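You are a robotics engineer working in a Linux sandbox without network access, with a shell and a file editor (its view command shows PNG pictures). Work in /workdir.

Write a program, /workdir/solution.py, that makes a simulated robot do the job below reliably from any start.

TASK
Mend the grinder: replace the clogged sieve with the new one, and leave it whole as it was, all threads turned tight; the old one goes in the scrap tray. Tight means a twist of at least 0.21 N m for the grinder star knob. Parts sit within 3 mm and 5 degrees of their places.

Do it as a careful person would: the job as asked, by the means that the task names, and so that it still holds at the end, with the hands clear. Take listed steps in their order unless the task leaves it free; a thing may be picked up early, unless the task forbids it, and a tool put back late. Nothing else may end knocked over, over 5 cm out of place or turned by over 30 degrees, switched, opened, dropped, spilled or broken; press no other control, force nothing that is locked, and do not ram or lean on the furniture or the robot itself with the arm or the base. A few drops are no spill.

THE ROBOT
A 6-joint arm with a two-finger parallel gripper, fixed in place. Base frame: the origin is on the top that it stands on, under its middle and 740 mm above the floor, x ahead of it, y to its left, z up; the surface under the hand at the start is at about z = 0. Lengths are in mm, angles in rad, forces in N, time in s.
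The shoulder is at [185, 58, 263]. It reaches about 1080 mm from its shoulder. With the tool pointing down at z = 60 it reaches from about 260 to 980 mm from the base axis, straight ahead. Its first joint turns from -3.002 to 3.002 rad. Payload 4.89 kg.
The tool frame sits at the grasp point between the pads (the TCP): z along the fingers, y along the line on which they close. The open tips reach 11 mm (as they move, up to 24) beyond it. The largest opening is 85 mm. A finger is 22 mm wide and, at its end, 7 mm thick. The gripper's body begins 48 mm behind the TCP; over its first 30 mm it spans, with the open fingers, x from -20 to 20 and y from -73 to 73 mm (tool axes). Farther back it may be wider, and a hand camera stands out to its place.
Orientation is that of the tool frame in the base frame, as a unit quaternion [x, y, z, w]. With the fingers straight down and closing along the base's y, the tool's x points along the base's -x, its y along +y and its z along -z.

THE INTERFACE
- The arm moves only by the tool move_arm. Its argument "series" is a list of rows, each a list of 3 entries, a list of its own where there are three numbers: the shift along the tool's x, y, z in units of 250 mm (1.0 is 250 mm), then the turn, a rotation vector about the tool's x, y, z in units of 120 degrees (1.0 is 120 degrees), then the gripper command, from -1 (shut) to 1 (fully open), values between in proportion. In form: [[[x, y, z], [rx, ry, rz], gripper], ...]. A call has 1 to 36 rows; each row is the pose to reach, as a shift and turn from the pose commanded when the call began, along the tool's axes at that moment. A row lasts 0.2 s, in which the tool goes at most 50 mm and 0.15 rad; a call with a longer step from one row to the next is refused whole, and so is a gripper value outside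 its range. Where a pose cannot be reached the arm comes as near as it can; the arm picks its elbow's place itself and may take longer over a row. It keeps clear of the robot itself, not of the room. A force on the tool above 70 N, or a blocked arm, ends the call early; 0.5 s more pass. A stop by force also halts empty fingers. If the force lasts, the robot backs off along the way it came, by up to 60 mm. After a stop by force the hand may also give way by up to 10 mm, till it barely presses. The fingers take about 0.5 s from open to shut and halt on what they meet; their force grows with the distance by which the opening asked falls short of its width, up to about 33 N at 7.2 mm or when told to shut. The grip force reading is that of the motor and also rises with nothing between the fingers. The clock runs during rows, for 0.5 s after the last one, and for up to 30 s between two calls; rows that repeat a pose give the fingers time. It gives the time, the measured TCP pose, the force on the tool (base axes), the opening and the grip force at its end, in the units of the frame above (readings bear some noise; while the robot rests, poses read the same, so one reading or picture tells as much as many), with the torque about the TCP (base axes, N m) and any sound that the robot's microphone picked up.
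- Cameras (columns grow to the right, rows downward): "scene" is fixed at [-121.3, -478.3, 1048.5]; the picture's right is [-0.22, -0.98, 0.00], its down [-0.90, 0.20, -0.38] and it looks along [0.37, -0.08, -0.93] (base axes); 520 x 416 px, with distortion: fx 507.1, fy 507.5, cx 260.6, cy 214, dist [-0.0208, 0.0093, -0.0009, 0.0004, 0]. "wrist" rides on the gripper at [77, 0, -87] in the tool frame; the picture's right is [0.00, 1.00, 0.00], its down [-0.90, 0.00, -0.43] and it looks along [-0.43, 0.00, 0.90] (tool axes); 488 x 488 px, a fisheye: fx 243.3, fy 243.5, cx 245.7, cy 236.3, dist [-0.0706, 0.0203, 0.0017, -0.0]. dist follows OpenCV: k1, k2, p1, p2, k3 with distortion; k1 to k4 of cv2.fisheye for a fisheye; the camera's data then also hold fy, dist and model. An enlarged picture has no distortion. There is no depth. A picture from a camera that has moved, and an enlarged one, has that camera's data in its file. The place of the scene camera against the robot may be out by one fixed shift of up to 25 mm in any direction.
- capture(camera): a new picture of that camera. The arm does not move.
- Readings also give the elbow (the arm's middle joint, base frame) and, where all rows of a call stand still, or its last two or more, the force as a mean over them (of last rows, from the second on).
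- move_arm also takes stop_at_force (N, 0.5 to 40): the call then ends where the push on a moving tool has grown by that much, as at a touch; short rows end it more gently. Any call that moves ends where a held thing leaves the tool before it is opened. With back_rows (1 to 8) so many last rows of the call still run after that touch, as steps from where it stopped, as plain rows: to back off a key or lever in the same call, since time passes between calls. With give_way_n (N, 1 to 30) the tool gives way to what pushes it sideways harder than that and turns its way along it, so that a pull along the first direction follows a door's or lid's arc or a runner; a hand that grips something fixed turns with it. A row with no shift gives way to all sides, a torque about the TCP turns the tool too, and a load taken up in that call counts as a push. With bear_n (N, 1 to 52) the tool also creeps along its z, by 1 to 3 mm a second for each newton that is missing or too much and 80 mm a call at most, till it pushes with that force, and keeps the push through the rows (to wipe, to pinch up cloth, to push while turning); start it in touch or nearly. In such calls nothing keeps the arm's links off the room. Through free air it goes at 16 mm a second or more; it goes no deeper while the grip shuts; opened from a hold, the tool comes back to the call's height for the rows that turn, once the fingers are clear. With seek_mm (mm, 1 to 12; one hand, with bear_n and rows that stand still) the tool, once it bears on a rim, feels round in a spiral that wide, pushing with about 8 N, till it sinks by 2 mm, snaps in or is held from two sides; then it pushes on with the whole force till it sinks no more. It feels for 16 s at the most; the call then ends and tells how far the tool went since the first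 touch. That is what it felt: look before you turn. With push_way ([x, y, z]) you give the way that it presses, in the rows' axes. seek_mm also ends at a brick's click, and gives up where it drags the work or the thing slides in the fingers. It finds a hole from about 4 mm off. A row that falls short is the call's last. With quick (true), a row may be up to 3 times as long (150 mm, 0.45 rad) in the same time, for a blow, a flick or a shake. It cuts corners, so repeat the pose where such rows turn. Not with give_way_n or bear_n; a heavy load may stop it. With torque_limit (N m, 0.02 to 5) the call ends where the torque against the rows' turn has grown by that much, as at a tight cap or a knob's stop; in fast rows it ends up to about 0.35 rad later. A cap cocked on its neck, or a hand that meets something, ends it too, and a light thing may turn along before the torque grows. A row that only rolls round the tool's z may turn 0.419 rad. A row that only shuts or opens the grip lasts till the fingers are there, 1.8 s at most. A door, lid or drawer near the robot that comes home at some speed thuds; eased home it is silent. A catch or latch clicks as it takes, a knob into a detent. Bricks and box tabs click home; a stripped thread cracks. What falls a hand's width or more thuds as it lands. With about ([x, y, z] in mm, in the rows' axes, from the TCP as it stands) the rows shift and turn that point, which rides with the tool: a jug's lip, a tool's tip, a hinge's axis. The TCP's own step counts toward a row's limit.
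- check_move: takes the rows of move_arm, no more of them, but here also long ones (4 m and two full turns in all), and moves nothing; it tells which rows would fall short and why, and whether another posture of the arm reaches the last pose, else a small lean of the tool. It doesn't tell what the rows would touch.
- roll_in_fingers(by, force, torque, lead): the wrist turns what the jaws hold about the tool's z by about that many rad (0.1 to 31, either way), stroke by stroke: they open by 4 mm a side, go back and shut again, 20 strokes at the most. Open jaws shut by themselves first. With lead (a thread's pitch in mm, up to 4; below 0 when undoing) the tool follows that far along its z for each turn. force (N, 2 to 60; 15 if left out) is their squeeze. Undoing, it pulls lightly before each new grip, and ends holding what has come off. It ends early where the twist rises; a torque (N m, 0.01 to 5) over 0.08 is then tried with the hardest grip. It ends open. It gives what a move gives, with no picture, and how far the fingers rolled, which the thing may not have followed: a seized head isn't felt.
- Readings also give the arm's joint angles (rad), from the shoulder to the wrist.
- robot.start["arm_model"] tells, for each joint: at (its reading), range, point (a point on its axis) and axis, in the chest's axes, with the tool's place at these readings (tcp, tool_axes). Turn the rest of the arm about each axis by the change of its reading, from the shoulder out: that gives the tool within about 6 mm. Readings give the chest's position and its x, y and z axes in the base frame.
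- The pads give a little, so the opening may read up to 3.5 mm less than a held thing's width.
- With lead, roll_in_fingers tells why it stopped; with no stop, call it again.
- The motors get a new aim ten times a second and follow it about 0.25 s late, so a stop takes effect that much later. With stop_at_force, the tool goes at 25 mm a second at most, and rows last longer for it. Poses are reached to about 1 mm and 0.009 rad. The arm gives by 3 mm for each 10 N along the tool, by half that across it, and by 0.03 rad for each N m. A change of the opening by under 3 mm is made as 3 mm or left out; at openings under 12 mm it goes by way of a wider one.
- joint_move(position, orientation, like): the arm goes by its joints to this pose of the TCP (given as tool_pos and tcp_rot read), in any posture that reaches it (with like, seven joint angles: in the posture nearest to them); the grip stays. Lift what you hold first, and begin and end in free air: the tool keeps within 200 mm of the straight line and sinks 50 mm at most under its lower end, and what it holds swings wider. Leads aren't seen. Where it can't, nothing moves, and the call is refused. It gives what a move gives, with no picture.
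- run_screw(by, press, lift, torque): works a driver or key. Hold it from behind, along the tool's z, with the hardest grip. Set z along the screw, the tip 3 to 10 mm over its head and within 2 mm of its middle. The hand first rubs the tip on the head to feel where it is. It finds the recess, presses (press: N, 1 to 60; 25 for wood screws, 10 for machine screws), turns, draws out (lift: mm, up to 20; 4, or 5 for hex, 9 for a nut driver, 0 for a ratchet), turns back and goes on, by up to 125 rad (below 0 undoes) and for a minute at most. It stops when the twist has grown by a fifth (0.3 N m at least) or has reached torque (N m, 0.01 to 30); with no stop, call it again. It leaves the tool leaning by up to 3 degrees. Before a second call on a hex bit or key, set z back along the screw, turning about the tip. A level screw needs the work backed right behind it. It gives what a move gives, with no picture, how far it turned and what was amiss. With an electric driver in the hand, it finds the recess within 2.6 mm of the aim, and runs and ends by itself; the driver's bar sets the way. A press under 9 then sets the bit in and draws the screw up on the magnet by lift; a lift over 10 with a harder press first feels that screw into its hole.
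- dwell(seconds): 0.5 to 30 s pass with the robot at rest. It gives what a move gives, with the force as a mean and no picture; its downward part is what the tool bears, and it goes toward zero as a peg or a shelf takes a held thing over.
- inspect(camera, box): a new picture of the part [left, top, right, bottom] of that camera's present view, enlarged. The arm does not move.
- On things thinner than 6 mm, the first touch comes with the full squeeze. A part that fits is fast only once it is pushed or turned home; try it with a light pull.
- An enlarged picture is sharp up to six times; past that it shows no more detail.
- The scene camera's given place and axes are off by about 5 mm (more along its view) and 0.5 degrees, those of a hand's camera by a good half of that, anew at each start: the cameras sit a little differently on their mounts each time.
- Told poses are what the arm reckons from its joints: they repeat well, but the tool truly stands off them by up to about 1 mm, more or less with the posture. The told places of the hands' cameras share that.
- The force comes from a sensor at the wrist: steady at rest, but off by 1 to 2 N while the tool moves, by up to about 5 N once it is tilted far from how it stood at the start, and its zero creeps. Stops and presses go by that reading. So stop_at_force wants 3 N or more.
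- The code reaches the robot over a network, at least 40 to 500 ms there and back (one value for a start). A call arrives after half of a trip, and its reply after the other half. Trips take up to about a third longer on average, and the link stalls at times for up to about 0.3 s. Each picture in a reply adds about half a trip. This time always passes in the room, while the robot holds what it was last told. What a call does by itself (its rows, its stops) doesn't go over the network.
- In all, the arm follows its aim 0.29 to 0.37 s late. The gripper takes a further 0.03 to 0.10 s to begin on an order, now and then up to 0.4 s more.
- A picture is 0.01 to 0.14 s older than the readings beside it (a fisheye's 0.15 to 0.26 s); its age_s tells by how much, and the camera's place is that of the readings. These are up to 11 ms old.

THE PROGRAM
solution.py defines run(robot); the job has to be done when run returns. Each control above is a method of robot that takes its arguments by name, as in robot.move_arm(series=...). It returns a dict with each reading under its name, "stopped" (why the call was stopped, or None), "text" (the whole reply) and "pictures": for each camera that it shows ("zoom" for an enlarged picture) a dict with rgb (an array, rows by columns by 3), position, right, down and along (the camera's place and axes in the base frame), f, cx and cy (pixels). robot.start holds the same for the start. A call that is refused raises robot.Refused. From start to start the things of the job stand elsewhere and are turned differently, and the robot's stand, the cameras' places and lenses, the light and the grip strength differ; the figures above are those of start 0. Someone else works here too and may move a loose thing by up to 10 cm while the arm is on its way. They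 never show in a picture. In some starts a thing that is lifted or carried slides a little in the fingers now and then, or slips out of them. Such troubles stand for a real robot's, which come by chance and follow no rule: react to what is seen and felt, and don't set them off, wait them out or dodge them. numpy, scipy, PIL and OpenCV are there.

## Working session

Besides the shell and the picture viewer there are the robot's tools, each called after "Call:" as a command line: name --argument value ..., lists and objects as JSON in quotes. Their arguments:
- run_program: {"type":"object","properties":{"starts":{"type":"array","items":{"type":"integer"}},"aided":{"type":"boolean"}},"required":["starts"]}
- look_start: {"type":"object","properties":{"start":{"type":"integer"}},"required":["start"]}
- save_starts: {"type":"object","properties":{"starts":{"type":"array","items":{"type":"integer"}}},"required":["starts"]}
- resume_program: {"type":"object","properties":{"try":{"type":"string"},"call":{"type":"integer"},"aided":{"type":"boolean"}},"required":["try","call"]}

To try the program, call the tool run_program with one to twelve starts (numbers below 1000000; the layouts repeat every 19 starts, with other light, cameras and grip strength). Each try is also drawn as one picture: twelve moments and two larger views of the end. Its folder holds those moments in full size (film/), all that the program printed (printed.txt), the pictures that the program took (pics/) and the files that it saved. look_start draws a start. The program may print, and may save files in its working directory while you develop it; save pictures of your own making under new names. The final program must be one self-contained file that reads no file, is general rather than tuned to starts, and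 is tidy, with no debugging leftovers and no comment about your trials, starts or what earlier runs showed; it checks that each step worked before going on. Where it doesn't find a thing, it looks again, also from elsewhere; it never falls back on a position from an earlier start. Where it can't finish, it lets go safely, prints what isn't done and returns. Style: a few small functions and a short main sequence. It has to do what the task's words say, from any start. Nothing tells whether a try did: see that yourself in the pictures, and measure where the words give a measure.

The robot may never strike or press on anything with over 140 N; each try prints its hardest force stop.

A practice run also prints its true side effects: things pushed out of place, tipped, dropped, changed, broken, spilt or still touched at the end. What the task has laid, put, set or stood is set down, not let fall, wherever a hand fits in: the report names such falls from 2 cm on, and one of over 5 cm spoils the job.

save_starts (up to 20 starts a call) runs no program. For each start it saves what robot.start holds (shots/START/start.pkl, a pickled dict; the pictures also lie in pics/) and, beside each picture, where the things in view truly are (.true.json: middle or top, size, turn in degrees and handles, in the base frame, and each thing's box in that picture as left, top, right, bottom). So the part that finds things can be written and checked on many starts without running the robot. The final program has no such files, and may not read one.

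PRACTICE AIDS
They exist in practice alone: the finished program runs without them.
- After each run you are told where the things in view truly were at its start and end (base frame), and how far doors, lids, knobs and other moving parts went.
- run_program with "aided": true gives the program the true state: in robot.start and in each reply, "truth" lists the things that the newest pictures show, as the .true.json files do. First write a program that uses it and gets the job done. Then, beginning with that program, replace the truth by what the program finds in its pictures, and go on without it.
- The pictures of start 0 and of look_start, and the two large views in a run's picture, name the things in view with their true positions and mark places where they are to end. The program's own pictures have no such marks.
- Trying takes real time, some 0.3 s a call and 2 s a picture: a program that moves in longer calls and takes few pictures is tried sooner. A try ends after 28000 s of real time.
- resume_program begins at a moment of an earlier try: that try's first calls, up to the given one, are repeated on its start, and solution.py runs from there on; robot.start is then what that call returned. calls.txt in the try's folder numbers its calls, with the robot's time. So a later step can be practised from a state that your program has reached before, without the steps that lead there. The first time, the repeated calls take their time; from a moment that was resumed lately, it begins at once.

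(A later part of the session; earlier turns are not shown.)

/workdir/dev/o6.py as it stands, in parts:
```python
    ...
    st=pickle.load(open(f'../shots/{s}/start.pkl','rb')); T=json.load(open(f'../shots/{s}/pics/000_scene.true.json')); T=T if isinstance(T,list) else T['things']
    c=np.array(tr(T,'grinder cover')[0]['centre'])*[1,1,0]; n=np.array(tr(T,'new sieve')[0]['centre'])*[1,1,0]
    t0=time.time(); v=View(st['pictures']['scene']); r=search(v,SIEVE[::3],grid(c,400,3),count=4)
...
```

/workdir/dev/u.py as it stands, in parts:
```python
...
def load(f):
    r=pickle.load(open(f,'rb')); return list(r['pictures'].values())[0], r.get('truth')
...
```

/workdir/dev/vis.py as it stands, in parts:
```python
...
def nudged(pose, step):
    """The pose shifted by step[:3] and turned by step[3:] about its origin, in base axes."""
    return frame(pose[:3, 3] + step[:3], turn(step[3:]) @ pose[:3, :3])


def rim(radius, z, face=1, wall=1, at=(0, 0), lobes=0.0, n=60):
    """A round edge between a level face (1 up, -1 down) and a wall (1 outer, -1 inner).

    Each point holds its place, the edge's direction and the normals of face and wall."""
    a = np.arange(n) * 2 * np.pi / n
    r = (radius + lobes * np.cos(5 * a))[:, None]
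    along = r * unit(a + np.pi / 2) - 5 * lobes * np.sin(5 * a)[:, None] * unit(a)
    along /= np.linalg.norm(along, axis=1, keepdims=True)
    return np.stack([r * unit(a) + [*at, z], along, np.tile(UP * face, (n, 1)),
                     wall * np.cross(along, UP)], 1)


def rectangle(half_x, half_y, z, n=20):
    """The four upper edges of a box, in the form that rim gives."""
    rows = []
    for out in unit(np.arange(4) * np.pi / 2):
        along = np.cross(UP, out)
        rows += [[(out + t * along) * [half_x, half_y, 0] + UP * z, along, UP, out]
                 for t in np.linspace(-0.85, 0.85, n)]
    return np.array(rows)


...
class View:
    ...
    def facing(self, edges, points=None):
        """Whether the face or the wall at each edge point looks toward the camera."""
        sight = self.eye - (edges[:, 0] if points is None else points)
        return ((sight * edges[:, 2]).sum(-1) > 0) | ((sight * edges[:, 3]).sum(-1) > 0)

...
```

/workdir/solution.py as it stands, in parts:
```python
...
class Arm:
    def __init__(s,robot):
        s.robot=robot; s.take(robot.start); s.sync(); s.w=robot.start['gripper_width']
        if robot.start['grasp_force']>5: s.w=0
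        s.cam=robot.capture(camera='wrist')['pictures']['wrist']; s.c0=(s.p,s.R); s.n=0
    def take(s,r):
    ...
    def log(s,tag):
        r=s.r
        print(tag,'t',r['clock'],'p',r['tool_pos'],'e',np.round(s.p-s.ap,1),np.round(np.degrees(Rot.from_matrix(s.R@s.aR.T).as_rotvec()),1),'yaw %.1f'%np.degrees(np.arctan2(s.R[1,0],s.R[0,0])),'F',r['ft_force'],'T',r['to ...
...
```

View /workdir/dev/a.png

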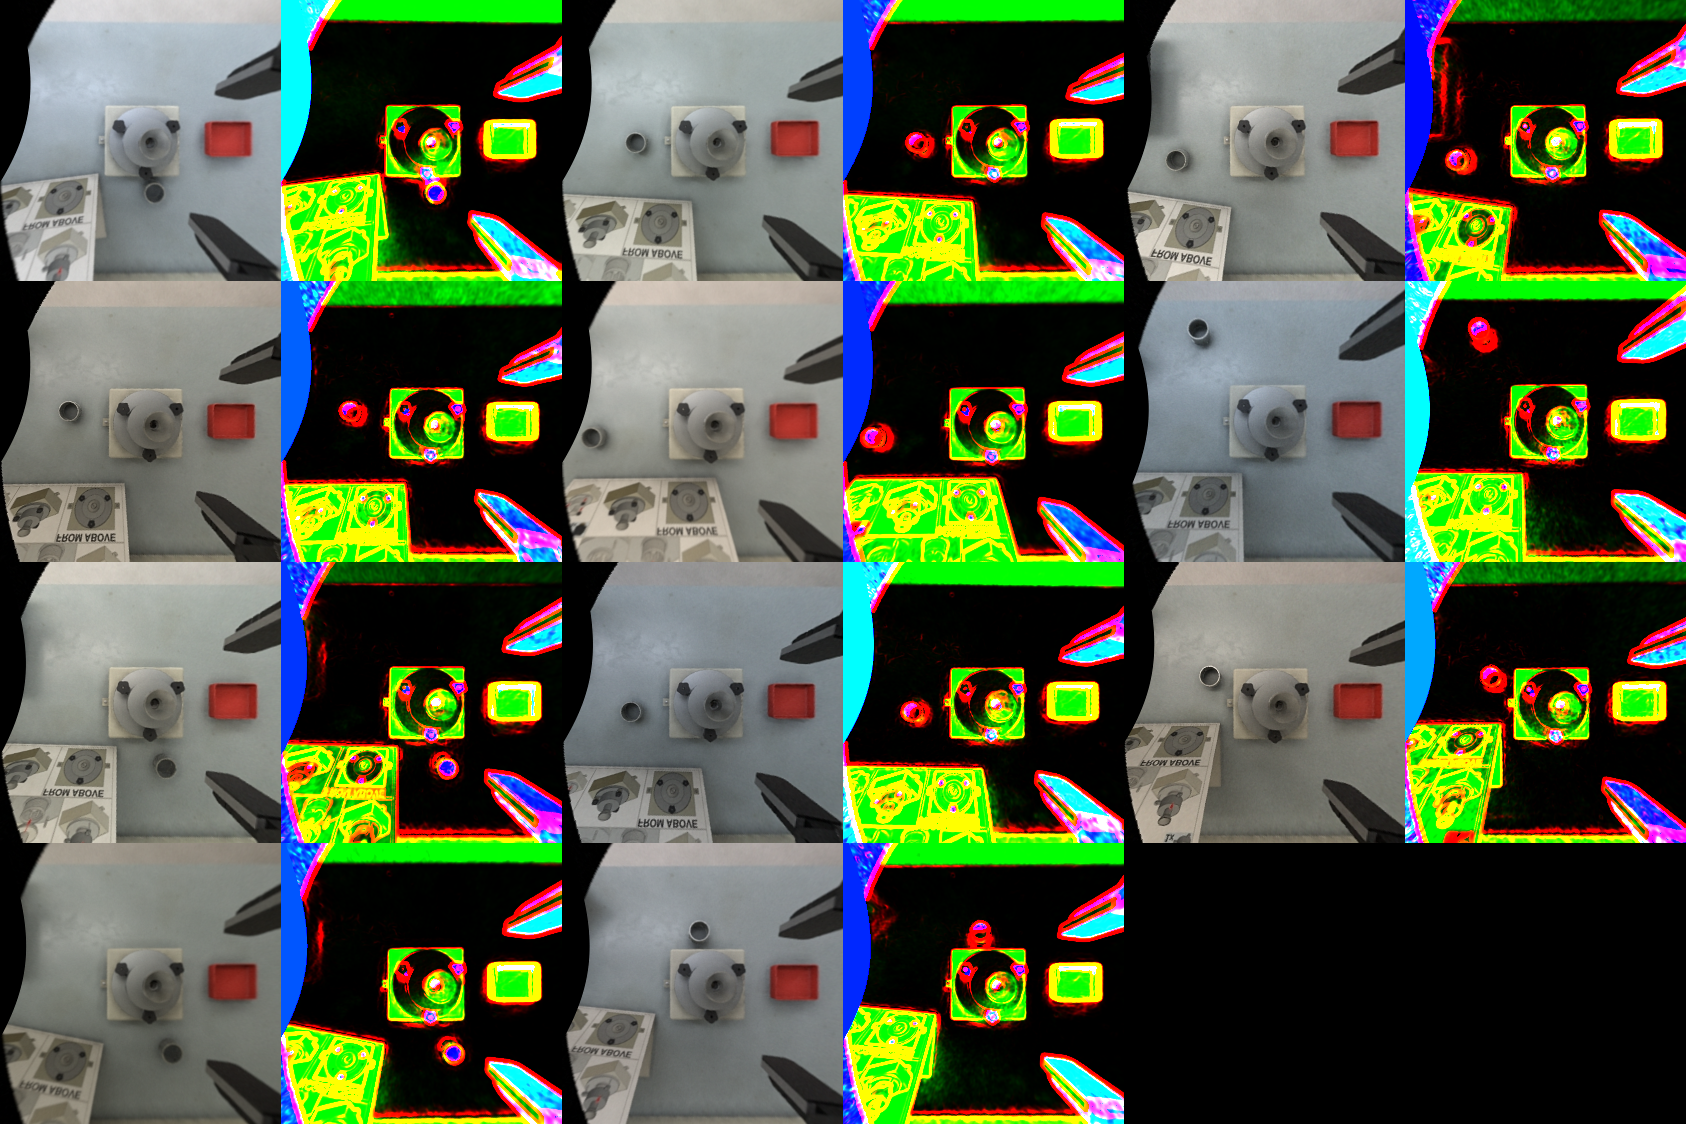

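```bash
cd /workdir; python3 - <<'E'
import pickle,json,numpy as np
for s in (0,2,10):
    st=pickle.load(open(f'shots/{s}/start.pkl','rb'))
    print(s,st['chest position'],st['chest axes'],st['tool_pos'],st['joint angles'])
    m=st['arm_model']
    print(m if not isinstance(m,dict) else '\n'.join(f'{k}: {v}' for k,v in m.items()))
E
cat dev/t3.py; cat dev/t6.py; cat runs/011_start2/printed.txt | head -70
```

```text
0 [0.3, -0.1, 263.2] [[1.0, 0.0, 0.0], [0.0, 1.0, 0.0], [0.0, 0.0, 1.0]] [350.3, -309.6, 322.8] [-1.138, -0.169, 0.0, 2.044, 1.874, 1.571, -1.14]
at: [-1.13865, -0.16895, 0.0, 2.04326, 1.87448, 1.57097, -1.13935]
range: [[-2.96706, 2.96706], [-1.65806, 1.95477], [0.0, 0.0], [0.03491, 2.86234], [-1.15192, 4.76475], [-2.96706, 2.96706], [-3.05433, 3.05433]]
point: [[60.0, 0.0, 0.0], [185.3, 57.8, 0.0], [185.3, 57.8, 0.0], [36.4, 67.8, 419.0], [193.1, -271.9, 301.8], [308.4, -218.7, 301.8], [350.3, -309.6, 201.9]]
axis: [[0.0, 0.0, 1.0], [0.9081, 0.4187, 0.0], [0.0, 0.0, 0.0], [0.9081, 0.4187, 0.0], [-0.9081, -0.4187, 0.0], [-0.4187, 0.9081, -0.0003], [-0.0001, -0.0004, -1.0]]
slides: [False, False, False, False, False, False, False]
tcp: [350.3, -309.6, 59.8]
tool_axes: [[-1.0, -0.0006, 0.0001], [-0.0006, 1.0, -0.0004], [-0.0001, -0.0004, -1.0]]
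2 [0.1, 0.0, 263.0] [[1.0, -0.0002, 0.0], [0.0002, 1.0, 0.0], [0.0, 0.0, 1.0]] [389.5, 412.7, 387.2] [0.641, 0.054, 0.0, 1.665, 1.719, 1.571, 0.641]
at: [0.64054, 0.05376, 0.0, 1.66522, 1.71967, 1.57062, 0.64106]
range: [[-2.96706, 2.96706], [-1.65806, 1.95477], [0.0, 0.0], [0.03491, 2.86234], [-1.15192, 4.76475], [-2.96706, 2.96706], [-3.05433, 3.05433]]
point: [[60.0, 0.0, 0.0], [-22.5, 110.6, 0.0], [-22.5, 110.6, 0.0], [74.1, 19.3, 424.4], [385.0, 251.0, 366.5], [309.1, 352.8, 366.5], [389.3, 412.6, 266.6]]
axis: [[0.0, 0.0, 1.0], [-0.5976, 0.8018, 0.0], [0.0, 0.0, 0.0], [-0.5976, 0.8018, 0.0], [0.5976, -0.8018, 0.0], [-0.8018, -0.5976, -0.0006], [0.0003, 0.0005, -1.0]]
slides: [False, False, False, False, False, False, False]
tcp: [389.3, 412.7, 124.5]
tool_axes: [[-1.0, 0.0006, -0.0003], [0.0006, 1.0, 0.0005], [0.0003, 0.0005, -1.0]]
10 [0.1, 0.0, 262.9] [[1.0, -0.0004, 0.0], [0.0004, 1.0, 0.0], [0.0, 0.0, 1.0]] [-220.5, -743.8, 423.3] [-2.1, 0.806, 0.0, 0.485, 1.292, 1.571, -2.1]
at: [-2.10015, 0.80582, 0.0, 0.48573, 1.29224, 1.57097, -2.09946]
range: [[-2.96706, 2.96706], [-1.65806, 1.95477], [0.0, 0.0], [0.03491, 2.86234], [-1.15192, 4.76475], [-2.96706, 2.96706], [-3.05433, 3.05433]]
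point: [[60.0, 0.0, 0.0], [179.1, -69.7, 0.0], [179.1, -69.7, 0.0], [-88.8, -268.2, 294.3], [-279.1, -593.4, 402.4], [-169.5, -657.5, 402.4], [-220.0, -743.9, 302.5]]
axis: [[0.0, 0.0, 1.0], [0.8631, -0.505, 0.0], [0.0, 0.0, 0.0], [0.8631, -0.505, 0.0], [-0.8631, 0.505, 0.0], [0.505, 0.8631, -0.0008], [-0.0006, -0.0006, -1.0]]
slides: [False, False, False, False, False, False, False]
tcp: [-220.1, -744.0, 160.4]
tool_axes: [[-1.0, 0.0007, 0.0006], [0.0007, 1.0, -0.0006], [-0.0006, -0.0006, -1.0]]
def strokes(a,k,y0,y1,n,dz=0):
    way=[]
    for i in range(n):
        q=k+UP*dz*i; m=(y0+y1)/2
        way+=[(q,down(y0),0),(q,down(m),0),(q,down(y1),0),(q,down(y1),0),(q,down(y1),37),(q,down(m),37),(q,down(y0),37)]
        if len(way)>29 or i==n-1: a.send(way); way=[]
def kn(robot,k): return [(t['centre'],t['yaw'],t['tilt']) for t in robot.capture(camera='wrist')['truth'] if 'knob' in t['name'] and np.hypot(*(np.array(t['centre'])-k)[:2])<30]
def run(robot):
    a=Arm(robot)
    c=np.array([610,153.,0]); pk=c+[-80,-200,0]
    y0=np.radians(210); k=c+70*unit(y0); h=np.radians(23)
    a.hop(pk+[0,0,60],down(np.radians(240)),230,w=45); a.go(pk+[0,0,30],stop_at_force=6); a.go(w=0); a.log('grip')
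    a.hop(k+[0,0,145],down(y0+h),230); a.zoom(k+[0,0,110],40,'held')
    a.go(k+[0,0,120],stop_at_force=4); a.log('insert'); print(kn(robot,k))
    k=np.array([*k[:2],0])
    q=a.ap.copy()
    a.go(q-[0,0,1]); a.log('press'); a.go(R=down(y0-h)); a.log('turn'); print(kn(robot,k)); a.go(w=37); a.go(k+[0,0,124],down(y0+h))
    for i in range(8):
        strokes(a,k+[0,0,124],y0+h,y0-h,5); a.log('5 strokes'); print(kn(robot,k))
    for i in range(25):
        a.go(w=0)
        a.send([(k+[0,0,124],down(y),0) for y in np.linspace(y0+h,y0-h,12)[1:]],torque_limit=0.12); a.log('slow')
        if a.r['stopped']: break
        a.go(w=37); a.go(R=down(y0+h)); print(kn(robot,k))
    print(a.r['text']); print(kn(robot,k))
    a.go(w=37); a.go(k+[0,0,124],down(y0+h)); a.go(w=0); a.log('regrip')
    for y in np.linspace(y0+h,y0-h,24)[1:]:
        a.go(R=down(y),hold=2); a.log('creep'); print(kn(robot,k))
    print(a.r['text'])
def th(r,name):
    return next((t for t in r['truth'] if t['name']==name),None)
def chk(a,p,R):
    rows=[[list(a.aR.T@(p-a.ap)/250),list(Rot.from_matrix(a.aR.T@R).as_rotvec()/np.radians(120)),1]]
    r=a.robot.check_move(series=rows); return r
def run(robot):
    a=Arm(robot)
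    t=th(robot.start,'grinder cover'); gy=np.radians(t['yaw']); c=np.array([*t['centre'][:2],0])-15*unit(gy+np.pi/2)
    r=chk(a,c+[0,0,330],down(np.pi)); print({k:v for k,v in r.items() if k!='truth'})
    a.go(c+[0,0,330],down(arm_az(c)+np.pi)); print(a.r['text'].split('\n')[-2:],a.p)
    if np.linalg.norm(a.p-a.ap)>5:
        a.take(robot.joint_move(position=list(c+[0,0,400]),orientation=[0,1,0,0])); a.sync(); print(a.p,a.r['joint angles'],a.r['stopped'])
        a.go(c+[0,0,330],down(arm_az(c)+np.pi))
    for yg in (-100,-150,-200,-250):
        o=''
        for xg in (-200,-100,0,100,200):
            r=chk(a,c+xg*unit(gy)+yg*unit(gy+np.pi/2)+[0,0,30],a.aR); o+=' %d'%len(r['text']); 
            if xg==-200 and yg==-250: bad=r['text']
        print(yg,o)
    print(bad)
grip t 624.7 p [528.4, -46.9, 30.8] e [-1.6  0.1  0.8] [-0.2  0.1 -0.5] yaw -120.5 F [0.2, -0.2, 0.8] T 0.02 w 30.4  
insert t 631.6 p [548.9, 117.2, 126.0] e [0. 0. 0.] [0. 0. 0.] yaw -127.4 F [0.4, 0.7, 1.1] T 0.03 w 30.0 stopped in row 1: the force on the tool changed by as much as was asked; the commanded pose now lies on the row's line, as far along as the tool got 
[([549.0, 118.0, 107.0], 56.0, 0)]
press t 632.8 p [548.9, 117.3, 126.0] e [0.  0.1 1. ] [-0.2 -0.1  0. ] yaw -127.4 F [-0.5, -2.7, 3.4] T 0.03 w 30.0  
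turn t 634.8 p [548.7, 117.9, 125.9] e [-0.2  0.7  0.9] [-0.4  0.2  0.2] yaw -172.8 F [-0.1, -3.0, 3.0] T 0.03 w 30.0  
[([549.0, 118.0, 106.0], 10.0, 0)]
5 strokes t 649.6 p [549.4, 119.3, 123.8] e [ 0.   1.3 -0.2] [ 0.1 -0.2  0.3] yaw -126.7 F [1.3, -0.2, 0.4] T 0.0 w 37.2  
[([549.0, 118.0, 106.0], 144.0, 0)]
5 strokes t 661.7 p [549.4, 119.2, 123.5] e [ 0.   1.2 -0.5] [ 0.3 -0.   0.1] yaw -126.9 F [0.9, -0.6, 0.1] T 0.01 w 36.9  
[([549.0, 118.0, 105.0], -80.0, 0)]
5 strokes t 673.3 p [549.3, 119.3, 124.3] e [-0.1  1.3  0.3] [ 0.1 -0.2  0.1] yaw -126.9 F [0.8, -0.5, 0.5] T -0.02 w 36.9  
[([549.0, 118.0, 105.0], 59.0, 0)]
5 strokes t 685.0 p [549.5, 118.6, 124.1] e [0.1 0.6 0.1] [ 0.1 -0.1  0.2] yaw -126.8 F [0.2, -0.5, -0.1] T 0.01 w 37.2  
[([549.0, 118.0, 104.0], -166.0, 0)]
5 strokes t 696.8 p [549.4, 119.2, 124.4] e [0.  1.2 0.4] [0.4 0.1 0.2] yaw -126.8 F [0.6, 0.2, 0.6] T -0.02 w 36.9  
[([549.0, 118.0, 103.0], -28.0, 0)]
5 strokes t 708.0 p [549.4, 119.3, 124.4] e [0.  1.3 0.4] [ 0.3 -0.   0.2] yaw -126.8 F [0.6, -0.3, 0.2] T 0.0 w 36.9  
[([549.0, 118.0, 103.0], 117.0, 0)]
5 strokes t 719.7 p [549.5, 118.9, 124.2] e [0.1 0.9 0.2] [ 0.3 -0.   0.2] yaw -126.8 F [0.3, -0.2, -0.4] T -0.01 w 37.2  
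[([549.0, 118.0, 102.0], -108.0, 0)]
5 strokes t 731.3 p [549.3, 119.3, 124.5] e [-0.1  1.3  0.5] [0.1 0.2 0.2] yaw -126.8 F [0.1, 0.4, -0.4] T 0.0 w 36.9  
[([549.0, 118.0, 101.0], 32.0, 0)]
slow t 735.7 p [550.5, 117.9, 124.5] e [ 1.1 -0.1  0.5] [ 0.4 -0.2  0.3] yaw -172.7 F [4.4, -3.8, 0.3] T 0.02 w 30.8  
[([549.0, 118.0, 101.0], -14.0, 0)]
slow t 745.4 p [550.2, 118.0, 124.5] e [0.8 0.  0.5] [-0.1 -0.2  0.5] yaw -172.5 F [3.9, -4.7, 0.3] T 0.02 w 30.0  
[([549.0, 118.0, 101.0], -62.0, 0)]
slow t 754.6 p [550.4, 117.9, 124.6] e [ 1.  -0.1  0.6] [ 0.1 -0.1 -0. ] yaw -173.0 F [4.5, -4.4, -0.1] T 0.04 w 30.4  
[([549.0, 118.0, 101.0], -107.0, 0)]
slow t 762.7 p [550.2, 117.9, 124.5] e [ 0.8 -0.1  0.5] [ 0.5 -0.2  0.1] yaw -172.9 F [4.7, -4.2, -0.2] T 0.03 w 30.8  
[([549.0, 118.0, 101.0], -153.0, 0)]
slow t 771.2 p [550.1, 117.7, 124.4] e [ 0.7 -0.3  0.4] [ 0.4 -0.2  0.2] yaw -172.8 F [4.4, -3.6, 0.1] T 0.03 w 30.4  
[([549.0, 118.0, 101.0], 161.0, 0)]
slow t 779.3 p [550.1, 117.8, 124.7] e [ 0.7 -0.2  0.7] [ 0.2 -0.2  0.1] yaw -172.9 F [4.9, -5.5, 0.7] T 0.03 w 29.6  
[([549.0, 118.0, 101.0], 115.0, 0)]
slow t 787.7 p [550.0, 117.7, 124.6] e [ 0.6 -0.3  0.6] [ 0.4 -0.2  0.1] yaw -172.9 F [3.7, -3.4, 0.0] T 0.05 w 30.8  
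[([549.0, 118.0, 101.0], 69.0, 0)]
slow t 794.3 p [550.1, 118.4, 124.6] e [0. 0. 0.] [0. 0. 0.] yaw -137.5 F [1.3, -0.7, 0.7] T -0.1 w 30.8 stopped in row 4: the torque grew by the amount asked; the commanded pose is now the measured one 
clock: 794.3
tool_pos: [550.1, 118.4, 124.6]
tcp_rot: [-0.362, 0.932, -0.001, 0.001]
ft_force: [1.3, -0.7, 0.7]
torque: [-0.01, 0.12, -0.1]
gripper_width: 30.8
grasp_force: 35.3
joint angles: [-0.031, 0.319, 0.0, 2.124, 2.445, 1.573, -0.773]
elbow: [193.0, 3.0, 666.9]
joints allow a turn about the tool's z of: [3.84, -2.269]
chest position: [0.1, 0.0, 263.0]
chest axes: [[1.0, 0.0, 0.0], [0.0, 1.0, 0.0], [0.0, 0.0, 1.0]]
stopped in row 4: the torque grew by the amount asked; the commanded pose is now the measured one
[([549.0, 118.0, 101.0], 58.0, 0)]
regrip t 798.1 p [549.4, 118.3, 124.8] e [0.  0.3 0.8] [-0.2 -0.2  0.2] yaw -126.8 F [2.8, -2.4, 0.9] T 0.03 w 30.0  
creep t 799.5 p [549.5, 118.3, 124.8] e [0.1 0.3 0.8] [-0.2 -0.2  0.4] yaw -128.6 F [1.4, -0.9, 2.1] T 0.04 w 30.0  
[([549.0, 118.0, 101.0], 56.0, 0)]
creep t 801.2 p [549.5, 118.2, 124.8] e [0.1 0.2 0.8] [ 0.  -0.1  0.5] yaw -130.5 F [1.3, -1.1, 3.1] T 0.08 w 30.0  
[([549.0, 118.0, 101.0], 54.0, 0)]
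creep t 802.8 p [549.5, 118.2, 124.8] e [0.1 0.2 0.8] [-0.1 -0.2  0.5] yaw -132.5 F [0.4, -1.5, 3.5] T 0.08 w 30.0  
[([549.0, 118.0, 101.0], 52.0, 0)]
creep t 804.4 p [549.5, 118.2, 124.8] e [0.1 0.2 0.8] [ 0.  -0.1  0.5] yaw -134.5 F [0.7, -1.6, 3.5] T 0.11 w 30.0  
[([549.0, 118.0, 101.0], 50.0, 0)]
creep t 806.1 p [549.5, 118.2, 124.8] e [0.1 0.2 0.8] [ 0.  -0.1  0.7] yaw -136.3 F [0.8, -1.2, 3.2] T 0.11 w 30.0  
[([549.0, 118.0, 100.0], 48.0, 0)]
creep t 807.7 p [549.5, 118.2, 124.8] e [0.1 0.2 0.8] [-0.1 -0.1  0.6] yaw -138.4 F [0.6, -1.0, 3.6] T 0.14 w 30.0  
[([549.0, 118.0, 100.0], 46.0, 0)]
creep t 809.3 p [549.5, 118.2, 124.8] e [0.1 0.2 0.8] [-0.1 -0.1  0.6] yaw -140.4 F [-0.3, -0.3, 3.9] T 0.23 w 30.0  
[([549.0, 118.0, 100.0], 44.0, 0)]
creep t 811.0 p [549.5, 118.2, 124.8] e [0.1 0.2 0.8] [-0.1 -0.   0.7] yaw -142.3 F [0.5, -0.1, 1.1] T 0.25 w 30.0  
[([549.0, 118.0, 100.0], 42.0, 0)]
creep t 812.6 p [549.5, 118.2, 124.7] e [0.1 0.2 0.7] [-0.1 -0.   0.7] yaw -144.3 F [0.5, 0.9, 0.0] T 0.15 w 30.0  
[([549.0, 118.0, 100.0], 40.0, 0)]
```

```bash
cd /workdir; sed -n 70,125p runs/011_start2/printed.txt | cut -c1-150 | grep -v '^\[(' | awk '{print $1,$3,$(NF-7),$(NF-6),$(NF-5),$(NF-4),$(NF-3),$(NF-2),$(NF-1),$NF, $13,$14,$15,$16,$17,$18}' | head -22; cut -c1-140 runs/012_start2/printed.txt | head -40
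```

```text
creep 814.2 F [0.7, -0.5, 1.5] T 0.27 w 30.0 -0.1 0.8] yaw -146.2 F [0.7,
creep 815.8 F [0.9, -1.5, 0.8] T 0.18 w 30.0 -0.1 0.6] yaw -148.4 F [0.9,
creep 817.5 F [0.6, -1.4, 0.7] T 0.32 w 30.0 -0.1 0.8] yaw -150.2 F [0.6,
creep 819.1 F [0.5, -1.6, -0.2] T 0.19 w 30.0 -0.1 1. ] yaw -152.0 F
creep 820.7 F [1.3, 0.6, -0.4] T 0.38 w 30.0 0.1 0.8] yaw -154.2 F [1.3,
creep 822.4 F [0.2, 0.5, 0.3] T 0.33 w 30.0 0.1 0.9] yaw -156.1 F [0.2,
creep 824.0 F [0.3, -0.8, 0.1] T 0.36 w 30.0 0.1 0.8] yaw -158.2 F [0.3,
creep 825.6 F [0.4, -0.4, 0.0] T 0.41 w 30.0 [-0.2 0.1 1. ] yaw -160.0
creep 827.3 F [1.8, 0.9, -0.3] T 0.36 w 30.0 [-0.1 0.1 0.9] yaw -162.1 F
creep 828.9 F [0.6, -1.9, 1.5] T 0.32 w 30.0 [-0.1 0.1 0.7] yaw -164.3 F
creep 830.5 F [1.2, -0.2, 0.5] T 0.46 w 30.0 [-0.1 0.1 1.1] yaw -165.9 F
creep 832.1 F [0.4, -1.1, 0.4] T 0.4 w 30.0 [-0.1 0.1 1. ] yaw -168.0
creep 833.8 F [0.6, -2.1, 0.1] T 0.3 w 30.4 [-0.1 0.1 1.1] yaw -169.9 F
creep 835.4 F [0.8, -1.5, -0.1] T 0.4 w 30.4 [-0. 0.1 0.9] yaw -172.1 F
[0.24, 0.02, 0.21, 0.27, 0.05, 0.05, 0.2, 0.3]
[0.01, 0.23, 0.23, 0.1, 0.25, 0.04, 0.22, 0.17]
regrip t 857.5 p [549.5, 117.8, 124.8] e [ 0.1 -0.2  0.8] [-0.1 -0.1 -0.7] yaw -127.7 F [1.0, -1.1, 0.0] T -0.06 w 29.6  
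225 30.0 [0.59, 0.33, 0.38, 0.15] [([549.0, 118.0, 100.0], 12.0, 0)] []
218 30.4 [0.54, 0.16, 0.23, 0.07] [([549.0, 118.0, 100.0], 11.0, 0)] []
210 30.8 [0.43, 0.2, 0.04, 0.12] [([549.0, 118.0, 100.0], 10.0, 0)] []
202 30.8 [0.28, 0.09, -0.2, 0.06] [([549.0, 118.0, 100.0], 10.0, 0)] []
195 30.0 [0.08, -0.32, -0.1, -0.14] [([549.0, 118.0, 100.0], 11.0, 0)] []
187 30.0 [0.66, 0.22, 0.18, 0.41] [([549.0, 118.0, 100.0], 10.0, 0)] []
regrip t 890.7 p [549.8, 118.0, 124.7] e [0.4 0.  0.7] [ 0.   0.  -0.6] yaw -133.3 F [-1.0, 0.1, 2.6] T 0.1 w 29.6  
221 30.0 [0.68, 0.37, 0.13, 0.35] [([549.0, 118.0, 100.0], 9.0, 0)] []
214 30.8 [0.52, 0.16, 0.1, 0.33] [([549.0, 118.0, 100.0], 9.0, 0)] []
207 30.8 [0.38, 0.05, 0.24, -0.01] [([549.0, 118.0, 100.0], 9.0, 0)] []
200 30.8 [0.27, 0.13, 0.01, -0.23] [([549.0, 118.0, 100.0], 9.0, 0)] []
194 30.0 [0.09, -0.01, -0.25, -0.33] [([549.0, 118.0, 100.0], 9.0, 0)] []
187 29.6 [0.53, 0.18, 0.2, 0.31] [([549.0, 118.0, 100.0], 9.0, 0)] []
regrip t 923.0 p [549.5, 117.8, 124.2] e [ 0.1 -0.2  0.2] [ 0.1 -0.1 -0.3] yaw -138.8 F [0.7, -0.3, -0.1] T -0.04 w 30.0  
216 30.4 [0.54, 0.27, 0.19, 0.01] [([549.0, 118.0, 100.0], 8.0, 0)] []
210 30.8 [0.4, 0.32, 0.14, -0.05] [([549.0, 118.0, 100.0], 8.0, 0)] []
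204 30.8 [0.38, -0.01, 0.09, -0.19] [([549.0, 118.0, 100.0], 8.0, 0)] []
199 30.8 [0.29, 0.02, 0.08, 0.01] [([549.0, 118.0, 100.0], 8.0, 0)] []
193 30.0 [0.08, -0.09, -0.16, -0.35] [([549.0, 118.0, 100.0], 8.0, 0)] []
187 29.6 [0.48, 0.17, 0.35, 0.04] [([549.0, 118.0, 100.0], 8.0, 0)] []
regrip t 956.1 p [549.6, 117.8, 125.1] e [ 0.2 -0.2  1.1] [ 0.2 -0.2 -0.3] yaw -144.5 F [1.5, -0.8, 0.4] T -0.09 w 30.4  
211 30.8 [0.44, 0.14, 0.33, 0.25] [([549.0, 118.0, 100.0], 7.0, 0)] []
206 30.8 [0.37, 0.12, -0.07, 0.02] [([549.0, 118.0, 100.0], 7.0, 0)] []
201 30.8 [0.32, 0.13, 0.1, -0.18] [([549.0, 118.0, 100.0], 7.0, 0)] []
197 30.4 [0.22, -0.09, -0.24, 0.05] [([549.0, 118.0, 100.0], 7.0, 0)] []
192 30.0 [0.05, -0.17, -0.21, -0.21] [([549.0, 118.0, 100.0], 8.0, 0)] []
187 29.6 [0.42, 0.05, 0.24, -0.05] [([549.0, 118.0, 100.0], 8.0, 0)] []
[(0.0, -0.3), (0.3, 1.0), (0.6, 1.0), (0.9, 1.0), (1.2, 1.0), (1.5, 1.9), (1.8, 1.9), (2.1, 1.9), (2.4, 3.0), (2.1, 3.0), (1.8, 1.7), (1.5, 
[(0.0, -0.2), (0.3, 0.9), (0.6, 0.9), (0.9, 0.9), (1.2, 1.7), (1.5, 1.7), (1.8, 1.7), (2.1, 1.7), (2.4, 2.7), (2.1, 2.7), (1.8, 1.5), (1.5, awk: cmd. line:1: (FILENAME=- FNR=15) fatal: attempt to access field -5
```

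```bash
cd /workdir/dev; cat > main.py <<'E'
"""Mends the grain grinder: swaps its clogged sieve for the new one and closes it again.

Lengths are in mm and angles in rad. A pose is a 4x4 matrix in the base frame;
a part's origin is the middle of its underside.
"""
from dataclasses import dataclass

import cv2
import numpy as np
from scipy.optimize import least_squares
from scipy.spatial import cKDTree
from scipy.spatial.transform import Rotation

UP = np.array([0.0, 0.0, 1.0])
TRIES = 6
SURVEY_Z = 330      # TCP height that clears everything on the bench
FUNNEL_Z = 175      # top of the whole grinder
FINGERTIP = 24      # how far the fingers reach beyond the TCP
WRIST_LIMIT = 3.0
STROKE = 0.4        # half the swing that the cover leaves the fingers round a knob
TIGHT = 0.33        # N m


class Mishap(Exception):
    """A step did not work, but may be tried again."""


class Failure(Exception):
    """The job cannot be finished."""


# ---------------------------------------------------------------- geometry

def wrap(angle):
    return (angle + np.pi) % (2 * np.pi) - np.pi


def unit(angle):
    return np.stack([np.cos(angle), np.sin(angle), np.zeros_like(angle)], -1)


def turn(rotvec):
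    return Rotation.from_rotvec(rotvec).as_matrix()


def frame(origin, rotation=np.eye(3)):
    pose = np.eye(4)
    pose[:3, :3], pose[:3, 3] = rotation, origin
    return pose


def upright(origin, yaw=0.0):
    return frame(origin, turn(UP * yaw))


def downward(origin, yaw):
    """The tool pointing down, with its camera on the side of yaw."""
    return frame(origin, turn(UP * yaw) @ np.diag([1, -1, -1]))


def raised(pose, height):
    return frame(UP * height) @ pose


def at_height(pose, z):
    return raised(pose, z - pose[2, 3])


def nudged(pose, step):
    """The pose shifted by step[:3] and turned by step[3:] about its origin, in base axes."""
    return frame(pose[:3, 3] + step[:3], turn(step[3:]) @ pose[:3, :3])


def heading(pose):
    return np.arctan2(pose[1, 0], pose[0, 0])


def lean(pose):
    return np.arccos(np.clip(pose[2, 2], -1, 1))


def apart(a, b):
    """The level distance between two poses."""
    return np.linalg.norm(a[:2, 3] - b[:2, 3])


def grid(middle, half, step):
    t = np.arange(-half, half + step / 2, step)
    x, y = np.meshgrid(t, t)
    return np.dstack([x, y, 0 * x]) + middle


# ---------------------------------------------------------------- the parts

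def rim(radius, z, face=1, wall=1, at=(0, 0), lobes=0.0, n=60):
    """A round edge between a level face (1 up, -1 down) and a wall (1 outer, -1 inner).

    Each point holds its place, the edge's direction and the normals of face and wall."""
    a = np.arange(n) * 2 * np.pi / n
    r = (radius + lobes * np.cos(5 * a))[:, None]
    along = r * unit(a + np.pi / 2) - 5 * lobes * np.sin(5 * a)[:, None] * unit(a)
    along /= np.linalg.norm(along, axis=1, keepdims=True)
    return np.stack([r * unit(a) + [*at, z], along, np.tile(UP * face, (n, 1)),
                     wall * np.cross(along, UP)], 1)


def rectangle(half_x, half_y, z):
    """The four upper edges of a box, in the form that rim gives."""
    return np.array([[(out + t * np.cross(UP, out)) * [half_x, half_y, 0] + UP * z,
                      np.cross(UP, out), UP, out]
                     for out in unit(np.arange(4) * np.pi / 2) for t in np.linspace(-0.85, 0.85, 20)])


def placed(edges, pose):
    edges = edges @ pose[:3, :3].T
    edges[:, 0] += pose[:3, 3]
    return edges


@dataclass
class Shape:
    edges: np.ndarray
    radius: float
    height: float
    grip: float     # TCP height above the underside
    width: float    # opening of the jaws that hold it
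    socket: float   # how far it sinks into or onto its place
    fold: int = 0   # its symmetry; 0 for a round part


@dataclass(eq=False)
class Part:
    name: str
    shape: Shape
    home: np.ndarray    # its place in the grinder
    pose: np.ndarray    # where it was last seen


STUD_ANGLES = np.radians([210.0, 90.0, 330.0])
STUDS = 70 * unit(STUD_ANGLES)
KNOB_TOP = np.concatenate([rim(14.2, 21, lobes=1.16), rim(2.9, 21, wall=-1, lobes=0.2, n=15)])
COVER_TOP = np.concatenate([rim(28, 93), rim(25.4, 93, wall=-1), rim(52, 44)])
EARS = np.concatenate([rim(r, 8, wall=wall, at=stud[:2], n=24)
                       for stud in STUDS for r, wall in ((12, 1), (3.3, -1))])
KNOB = Shape(np.concatenate([KNOB_TOP, rim(14.2, 8, face=-1, lobes=1.16)]), 16, 21, 29.5, 30, 6, 5)
COVER = Shape(np.concatenate([COVER_TOP, EARS]), 82, 93, 90, 55.5, 20, 3)
THROAT = Shape(np.concatenate([rim(29, 10), rim(29, 6, face=-1), rim(6.9, 28, wall=-1, n=40)]),
               29, 28, 36.5, 21.5, 6)
SIEVE = Shape(np.concatenate([rim(28.4, 34), rim(26.1, 34, wall=-1),
                              rim(28.4, 0, face=-1, n=20), rim(26.1, 0, face=-1, wall=-1, n=20)]),
              29, 34, 35, 57.5, 26)
PLATE_Z, EAR_Z, THROAT_Z, TRAY_Z = 82, 90, 110, 4
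THREAD = 6          # how far a knob screws down
BOX_HALF, BOX_Z = (95, 90), 70
ROUND_GRINDER = np.concatenate([rim(84.2, PLATE_Z, n=90), placed(COVER_TOP, frame(UP * PLATE_Z))])
GRINDER = np.concatenate([ROUND_GRINDER] + [placed(KNOB_TOP, upright(stud + UP * EAR_Z, np.pi / 10))
                                            for stud in STUDS])


# ---------------------------------------------------------------- seeing

def sample(image, at):
    return cv2.remap(image, at.astype(np.float32), None, cv2.INTER_LINEAR)


class View:
    """A picture with its camera; mount is the camera's error, in its own axes."""

    def __init__(self, picture, mount=np.zeros(6)):
        self.camera = picture
        self.tone = cv2.GaussianBlur(np.log(picture["rgb"].astype(np.float32) + 15), (0, 0), 1.2)
        gx, gy = self.slope = [cv2.Sobel(self.tone, -1, *d, scale=1 / 8) for d in ((1, 0), (0, 1))]
        xx, yy, xy = (gx * gx).mean(2), (gy * gy).mean(2), (gx * gy).mean(2)
        self.steepness = np.sqrt(xx + yy)
        self.grain = np.dstack([xx - yy, 2 * xy]) / (xx + yy + 0.012 ** 2)[..., None]
        self.remount(mount)

    def remount(self, mount):
        axes = np.array([self.camera[k] for k in ("right", "down", "along")])
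        self.eye = self.camera["position"] + mount[:3] @ axes
        self.axes = turn(mount[3:]) @ axes

    def pixel(self, points):
        c = self.camera
        x, y, z = np.moveaxis((points - self.eye) @ self.axes.T, -1, 0)
        off = np.hypot(x, y) + 1e-9
        if c.get("model") == "fisheye":
            angle = np.arctan2(off, z)
            spread = angle * np.polyval([*c["dist"][::-1], 1], angle ** 2)
        else:
            spread = off / np.maximum(z, 1e-3)
            spread *= np.polyval([*c.get("dist", [0, 0])[1::-1], 1], np.minimum(spread, 1) ** 2)
        return np.stack([c["f"] * spread * x / off + c["cx"],
                         c.get("fy", c["f"]) * spread * y / off + c["cy"]], -1)

    def shows(self, points):
        at = self.pixel(points)
        return ((at > 0) & (at < self.tone.shape[1::-1])).all(-1)

    def facing(self, edges, points):
        """Whether the face or the wall at each edge point looks toward the camera."""
        sight = self.eye - points
        return ((sight * edges[:, 2]).sum(-1) > 0) | ((sight * edges[:, 3]).sum(-1) > 0)

    def trace(self, edges, points):
        """Where edge points lie in the picture, and the edge's normals there."""
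        at = self.pixel(points)
        way = self.pixel(points + edges[:, 1] / 2) - at
        return at, way[..., ::-1] * [1, -1] / (np.linalg.norm(way, axis=-1, keepdims=True) + 1e-9)


def agreement(view, edges, shifts=np.zeros((1, 3))):
    """How well the picture's edges run along the model's (-1 to 1), for each shift of the model."""
    scores = []
    for chunk in np.array_split(shifts, 1 + len(shifts) // 2000):
        points = edges[:, 0] + chunk[:, None]
        at, normal = view.trace(edges, points)
        grain, (nx, ny) = sample(view.grain, at), np.moveaxis(normal, -1, 0)
        along = grain[..., 0] * (nx * nx - ny * ny) + grain[..., 1] * 2 * nx * ny
        scores.append(np.average(along, 1, view.facing(edges, points) + 1e-9))
    return np.concatenate(scores)


def search(views, edges, places, turns=(np.eye(3),), count=1):
    """The best few (score, pose) of the model among these places and turns."""
    places = places.reshape(-1, 3)
    places = places[np.any([view.shows(places) for view in views], 0)]
    if not len(places):
        return []
    scores = np.array([np.mean([agreement(view, placed(edges, frame(0, t)), places) for view in views], 0)
                       for t in turns])
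    best, found = scores.max(0), []
    for _ in range(count):
        i = best.argmax()
        found.append((best[i], frame(places[i], turns[scores[:, i].argmax()])))
        best[np.linalg.norm(places - places[i], axis=1) < 15] = -1
    return found


def snap(view, edges, pose, reach):
    """Pairs the model's edge points with picture edges within reach; gives their misfit(pose)."""
    world = placed(edges, pose)
    seen = view.facing(world, world[:, 0])
    edges, world = edges[seen], world[seen]
    at, normal = view.trace(world, world[:, 0])
    scale = view.camera["f"] / np.linalg.norm(world[:, 0] - view.eye, axis=1)
    steps = np.linspace(-1, 1, 41)
    line = at[:, None] + np.outer(np.maximum(reach * scale, 2), steps)[..., None] * normal[:, None]
    across = sum(sample(g, line) * normal[:, None, k, None] for k, g in enumerate(view.slope))
    strength = np.sqrt((across ** 2).mean(2))
    inner = strength[:, 1:-1]
    peaks = inner * (inner > strength[:, :-2]) * (inner >= strength[:, 2:])
    pick = np.arange(len(at)), np.argmax(np.sqrt(peaks) * np.exp(-steps[1:-1] ** 2), 1)
    found = line[:, 1:-1][pick]
    weight = peaks[pick] ** 2 / (peaks[pick] ** 2 + 0.012 ** 2) / scale
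    return lambda pose: weight * ((view.pixel(placed(edges, pose)[:, 0]) - found) * normal).sum(1)


def solve(misfit, start, reach):
    """Robust least squares on unknowns that are scaled by their prior spread."""
    return least_squares(lambda x: np.concatenate([*misfit(x), 0.2 * reach * x]), start,
                         loss="cauchy", f_scale=0.25 * reach, max_nfev=15).x


def refine(views, edges, pose, slack):
    """The (score, pose) that fits best nearby; slack is the spread of 3 shifts and 3 turns."""
    step = np.zeros(6)
    for reach in (2.0, 1.4, 1.0, 0.7, 0.6):
        pairs = [snap(view, edges, nudged(pose, step * slack), reach) for view in views]
        step = solve(lambda x: [misfit(nudged(pose, x * slack)) for misfit in pairs], step, reach)
    pose = nudged(pose, step * slack)
    return np.mean([agreement(view, placed(edges, pose)) for view in views]), pose


def spot_grinder(view, places):
    """Likely poses of the whole grinder in one picture, the best first."""
    outline = np.concatenate([GRINDER[::3], rectangle(*BOX_HALF, BOX_Z - 5)])
    turns = [turn(UP * a) for a in np.radians(np.arange(0, 360, 5))]
    found = [match for _, pose in search([view], ROUND_GRINDER[::3], places, count=10)
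             for match in search([view], outline, grid(pose[:3, 3], 6, 2), turns)]
    return sorted(found, key=lambda match: -match[0])


def calibrate(views, rough):
    """Fits the grinder's pose and the hand camera's mount error to views from all round."""
    spread = np.array([3, 3, 5, 0.006, 0.006, 0.006, 10, 10, 0, 0, 0, 0.05])

    def grinder(x):
        for view in views:
            view.remount((x * spread)[:6])
        return nudged(rough, (x * spread)[6:])

    def misfit(x):
        pose = grinder(x)
        return [pair(pose) for pair in pairs]

    near = np.array([grid(rough[:3, 3] + UP * z, 14, 1.4) for z in range(-12, 13, 4)])
    poses = [search([view], GRINDER[::3], near, [rough[:3, :3]])[0][1] for view in views]
    x = np.zeros(len(spread))
    for reach in (4.0, 3.0, 2.0, 1.4, 1.0, 0.7, 0.6):
        pairs = [snap(view, GRINDER, pose, reach) for view, pose in zip(views, poses)]
        x = solve(misfit, x, reach)
        poses = [grinder(x)] * len(views)
    score = np.mean([agreement(view, placed(GRINDER, poses[0])) for view in views])
    return score, poses[0], (x * spread)[:6]


def spot_tray(view, middle):
    """The pose of the red tray, its x along the long side, if the picture shows all of it."""
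    places = grid([*middle[:2], 26], 500, 2)
    tone = sample(view.tone, view.pixel(places))
    red = np.uint8(tone[..., 0] - tone[..., 1:].max(2) > 0.55)
    for outline in cv2.findContours(red, cv2.RETR_EXTERNAL, cv2.CHAIN_APPROX_SIMPLE)[0]:
        corners = np.float32(places[outline[:, 0, 1], outline[:, 0, 0], :2])
        centre, size, degrees = cv2.minAreaRect(corners)
        if 108 < max(size) < 150 and 88 < min(size) < 130:
            return upright([*centre, 0], np.radians(degrees + 90 * (size[1] > size[0])))
    return None


def bare_bench(view, places, middle):
    """Which of these points of the bench the picture shows as plain bench top."""
    at = view.pixel(places)
    tone = cv2.blur(sample(view.tone, at), (3, 3))
    around = (np.abs(np.linalg.norm(places - middle, axis=2) - 200) < 50) & view.shows(places)
    shade = tone - np.median(tone[around], 0)
    light = shade.mean(2)
    hue = np.linalg.norm(shade - light[..., None], axis=2)
    plain = (hue < 0.04) & (light > -0.7) & (sample(view.steepness, at) < 0.025)
    _, patch, stats, _ = cv2.connectedComponentsWithStats(np.uint8(plain), connectivity=4)
    return plain & (stats[patch, cv2.CC_STAT_AREA] > 600)


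# ---------------------------------------------------------------- the arm

class Arm:
    """Moves by absolute poses; aim is the pose last commanded, pose the one measured."""

    def __init__(self, robot):
        self.robot, start = robot, robot.start
        self.read(start)
        self.aim, self.opening = self.pose, 85
        model = start["arm_model"]
        self.pivot = np.add(start["chest position"], model["point"][0])
        self.offset = np.subtract(model["tcp"], model["point"][0]) @ model["axis"][1]
        self.lens, self.lens_pose = View(start["pictures"]["wrist"]), self.pose
        self.mount = np.zeros(6)

    def read(self, reply):
        self.pose = frame(reply["tool_pos"], Rotation.from_quat(reply["tcp_rot"]).as_matrix())
        self.force, self.width = np.array(reply["ft_force"]), reply["gripper_width"]

    def azimuth(self, place):
        x, y, _ = place - self.pivot
        return np.arctan2(y, x) - np.arcsin(min(1, self.offset / np.hypot(x, y)))

    def wrist(self, place, yaw):
        """The last joint's angle with the tool pointing down; 0 turns the camera to the base."""
        return wrap(self.azimuth(place) + np.pi - yaw)

    def line(self, start, goal):
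        """The poses of a straight move, turning the way that the wrist can."""
        a, b = start[:3, 3], goal[:3, 3]
        swing = wrap(self.azimuth(b) - self.azimuth(a))
        swing += self.wrist(a, heading(start)) - self.wrist(b, heading(goal))
        if abs(wrap(swing)) < 0.05 and np.linalg.norm(b - a) < 10:
            swing = wrap(swing)
        rest = Rotation.from_matrix((turn(UP * swing) @ start[:3, :3]).T @ goal[:3, :3]).as_rotvec()
        n = 1 + int(max(np.linalg.norm(b - a) / 45, (abs(swing) + np.linalg.norm(rest)) / 0.14))
        return [frame(a + (b - a) * f, turn(UP * swing * f) @ start[:3, :3] @ turn(rest * f))
                for f in np.arange(1, n + 1) / n]

    def row(self, pose, opening):
        step = np.linalg.inv(self.aim) @ pose
        twist = Rotation.from_matrix(step[:3, :3]).as_rotvec()
        return [list(step[:3, 3] / 250), list(twist / np.radians(120)), opening / 42.5 - 1]

    def follow(self, way, **options):
        """Runs through (pose, opening) pairs; True if a touch or twist asked for ended it."""
        for i in range(0, len(way), 36):
            start, part = self.aim, way[i:i + 36]
            reply = self.robot.move_arm(series=[self.row(*step) for step in part], **options)
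            self.read(reply)
            self.aim, self.opening = part[-1]
            stopped = reply["stopped"] or ""
            if "on the row's line" in stopped:
                run = self.aim[:3, 3] - start[:3, 3]
                rest = (self.pose - self.aim)[:3, 3] @ run / (run @ run + 1e-9)
                self.aim = frame(rest * run) @ self.aim
            elif stopped or np.linalg.norm((self.pose - self.aim)[:3, 3]) > 12:
                self.aim = self.pose
                if "torque grew" not in stopped:
                    raise Mishap(stopped or "a pose is out of reach")
            if stopped:
                return True
        return False

    def go(self, goal, **options):
        way = self.line(self.aim, goal) + [goal]
        return self.follow([(pose, self.opening) for pose in way], **options)

    def feel(self, height, force):
        """Goes straight up or down, slowly; True if it met that force on the way."""
        return self.go(raised(self.aim, height), stop_at_force=force)

    def jaws(self, opening):
        self.follow([(self.aim, opening)] * 2)

    def hop(self, goal, z):
        """Goes to the goal by way of the height z."""
        z = max(z, goal[2, 3], self.aim[2, 3])
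        self.go(at_height(self.aim, z))
        self.aim = frame(self.pose[:3, 3], self.aim[:3, :3])
        self.go(at_height(goal, z))
        self.go(goal)

    def settle(self, goal, below=0.0):
        """Corrects the aim till the point that far below the TCP measures on its goal."""
        for _ in range(5):
            miss = (goal - self.pose)[:3] @ [0, 0, below, 1]
            swing = wrap(heading(goal) - heading(self.pose))
            if np.linalg.norm(miss[:2]) < 0.45 and abs(miss[2]) < 1 and abs(swing) < 0.005:
                return
            self.go(nudged(self.aim, np.r_[miss, UP * swing] * 0.8))

    def reaches(self, *goals):
        reply = self.robot.check_move(series=[self.row(goal, self.opening) for goal in goals])
        return "fall short" not in reply["text"]

    def transit(self, goal):
        """Goes to a pose high above the bench, by the joints where a straight line is barred."""
        z = max(goal[2, 3], self.aim[2, 3])
        way = self.line(at_height(self.aim, z), at_height(goal, z))
        if not self.reaches(*way[::1 + len(way) // 30]):
            self.go(at_height(self.aim, z))
            quaternion = Rotation.from_matrix(goal[:3, :3]).as_quat()
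            self.read(self.robot.joint_move(position=[*goal[:2, 3], z + 70], orientation=list(quaternion)))
            self.aim = self.pose
        self.hop(goal, z)

    def look(self):
        return View(self.robot.capture(camera="wrist")["pictures"]["wrist"], self.mount)

    def zoom(self, point, radius):
        """An enlarged picture of the ball of this radius about the point."""
        self.lens.remount(self.mount)
        point = (self.lens_pose @ np.linalg.inv(self.pose) @ [*point, 1])[:3]
        half = max(41, radius * self.lens.camera["f"] / np.linalg.norm(point - self.lens.eye))
        size = np.array(self.lens.tone.shape[1::-1])
        middle = np.clip(self.lens.pixel(point), 20, size - 20)
        box = [*np.maximum(middle - half, 0), *np.minimum(middle + half, size)]
        reply = self.robot.inspect(camera="wrist", box=[int(b) for b in box])
        return View(reply["pictures"]["zoom"], self.mount)


# ---------------------------------------------------------------- the job

class Job:
    def __init__(self, robot):
        self.robot, self.arm = robot, Arm(robot)
        self.grinder = self.tray = self.held = None
        self.parts, self.clutter = [], np.zeros((0, 3))

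    # Finding things

    def above(self, place, z, wrist=0.0):
        return downward([*place[:2], z], self.arm.azimuth(place) + np.pi - wrist)

    def sight_grinder(self):
        """Finds the grinder roughly, by the scene camera and then from right above."""
        arm = self.arm
        places = grid(0, 950, 5)
        places = places[np.abs(np.linalg.norm(places, axis=2) - 625) < 325]
        ahead = arm.pose[:3, 3] * [1, 1, 0]
        for swing in (0, 0.5, -0.5, 1.0, -1.0):
            scene = View(self.robot.capture(camera="scene")["pictures"]["scene"])
            matches = spot_grinder(scene, places)[:1] + spot_grinder(arm.look(), places)[:1]
            for score, pose in sorted(matches, key=lambda match: -match[0]):
                if score > 0.35:
                    arm.transit(self.above(pose[:3, 3], SURVEY_Z))
                    score, pose = spot_grinder(arm.look(), grid(pose[:3, 3], 120, 4))[0]
                    if score > 0.42:
                        return pose
            arm.transit(self.above(turn(UP * swing) @ ahead, SURVEY_Z + 100))
        raise Failure("the grinder was not found")

    def measure_grinder(self):
        """Looks at the grinder from the side of each knob, which also calibrates the hand camera."""
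        arm = self.arm
        for _ in range(3):
            rough, views = self.sight_grinder(), []
            axis = rough[:3, 3]
            for angle in sorted(STUD_ANGLES + heading(rough), key=lambda a: arm.wrist(axis, a)):
                knob = axis + 70 * unit(angle)
                yaw = np.mean(self.swing(knob, angle))
                arm.hop(downward(axis + UP * 235, self.within_limit(axis, yaw)), 235)
                views.append(arm.zoom(axis + UP * 110, 105))
                arm.hop(downward(knob + UP * 160, yaw), 235)
                views.append(arm.zoom(knob + UP * 110, 45))
            score, self.grinder, mount = calibrate(views, rough)
            if score > 0.35:
                arm.mount = mount
                return
        raise Failure("the grinder could not be measured")

    def name_parts(self):
        def part(name, shape, offset):
            home = self.grinder @ frame(offset)
            return Part(name, shape, home, home)

        self.knobs = [part(f"star knob {i + 1}", KNOB, stud + UP * EAR_Z) for i, stud in enumerate(STUDS)]
        self.cover = part("cover", COVER, UP * PLATE_Z)
        self.throat = part("feed throat", THROAT, UP * THROAT_Z)
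        self.old = part("clogged sieve", SIEVE, UP * PLATE_Z)
        self.new = part("new sieve", SIEVE, UP * PLATE_Z)
        self.parts = [*self.knobs, self.cover, self.throat, self.old, self.new]

    def on_grinder(self, places, margin=0.0):
        local = (places - self.grinder[:3, 3]) @ self.grinder[:3, :3]
        return (np.abs(local[..., :2]) < np.add(BOX_HALF, margin)).all(-1)

    def survey(self, place=None, z=SURVEY_Z):
        """Looks round from above a place and maps what is not bare bench; gives the views."""
        axis = self.grinder[:3, 3]
        place = axis if place is None else place
        views = []
        now = self.arm.wrist(self.arm.aim[:3, 3], heading(self.arm.aim))
        for wrist in np.copysign(2.1, now) * np.array([1, 0, -1]):
            self.arm.hop(self.above(place, z, wrist), z)
            views.append(self.arm.look())
        places = grid(axis, 500, 5)
        bare = np.any([bare_bench(view, places, axis) for view in views], 0)
        self.clutter = places[~bare | self.on_grinder(places)]
        return views

    def hunt(self, part):
        """Searches the bench for a part that is not where it was last seen."""
        axis = self.grinder[:3, 3]
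        for place, z in ((axis, SURVEY_Z), (part.pose[:3, 3], 260), (axis, SURVEY_Z + 100)):
            views = self.survey(place, z)
            places = grid(axis, 450, 3)
            places = places[~self.on_grinder(places)]
            places = places[cKDTree(self.clutter).query(places)[0] < part.shape.radius + 5]
            for other in self.parts:
                if other is not part and other.pose[2, 3] < BOX_Z:
                    places = places[np.linalg.norm(places - other.pose[:3, 3], axis=1) > 25]
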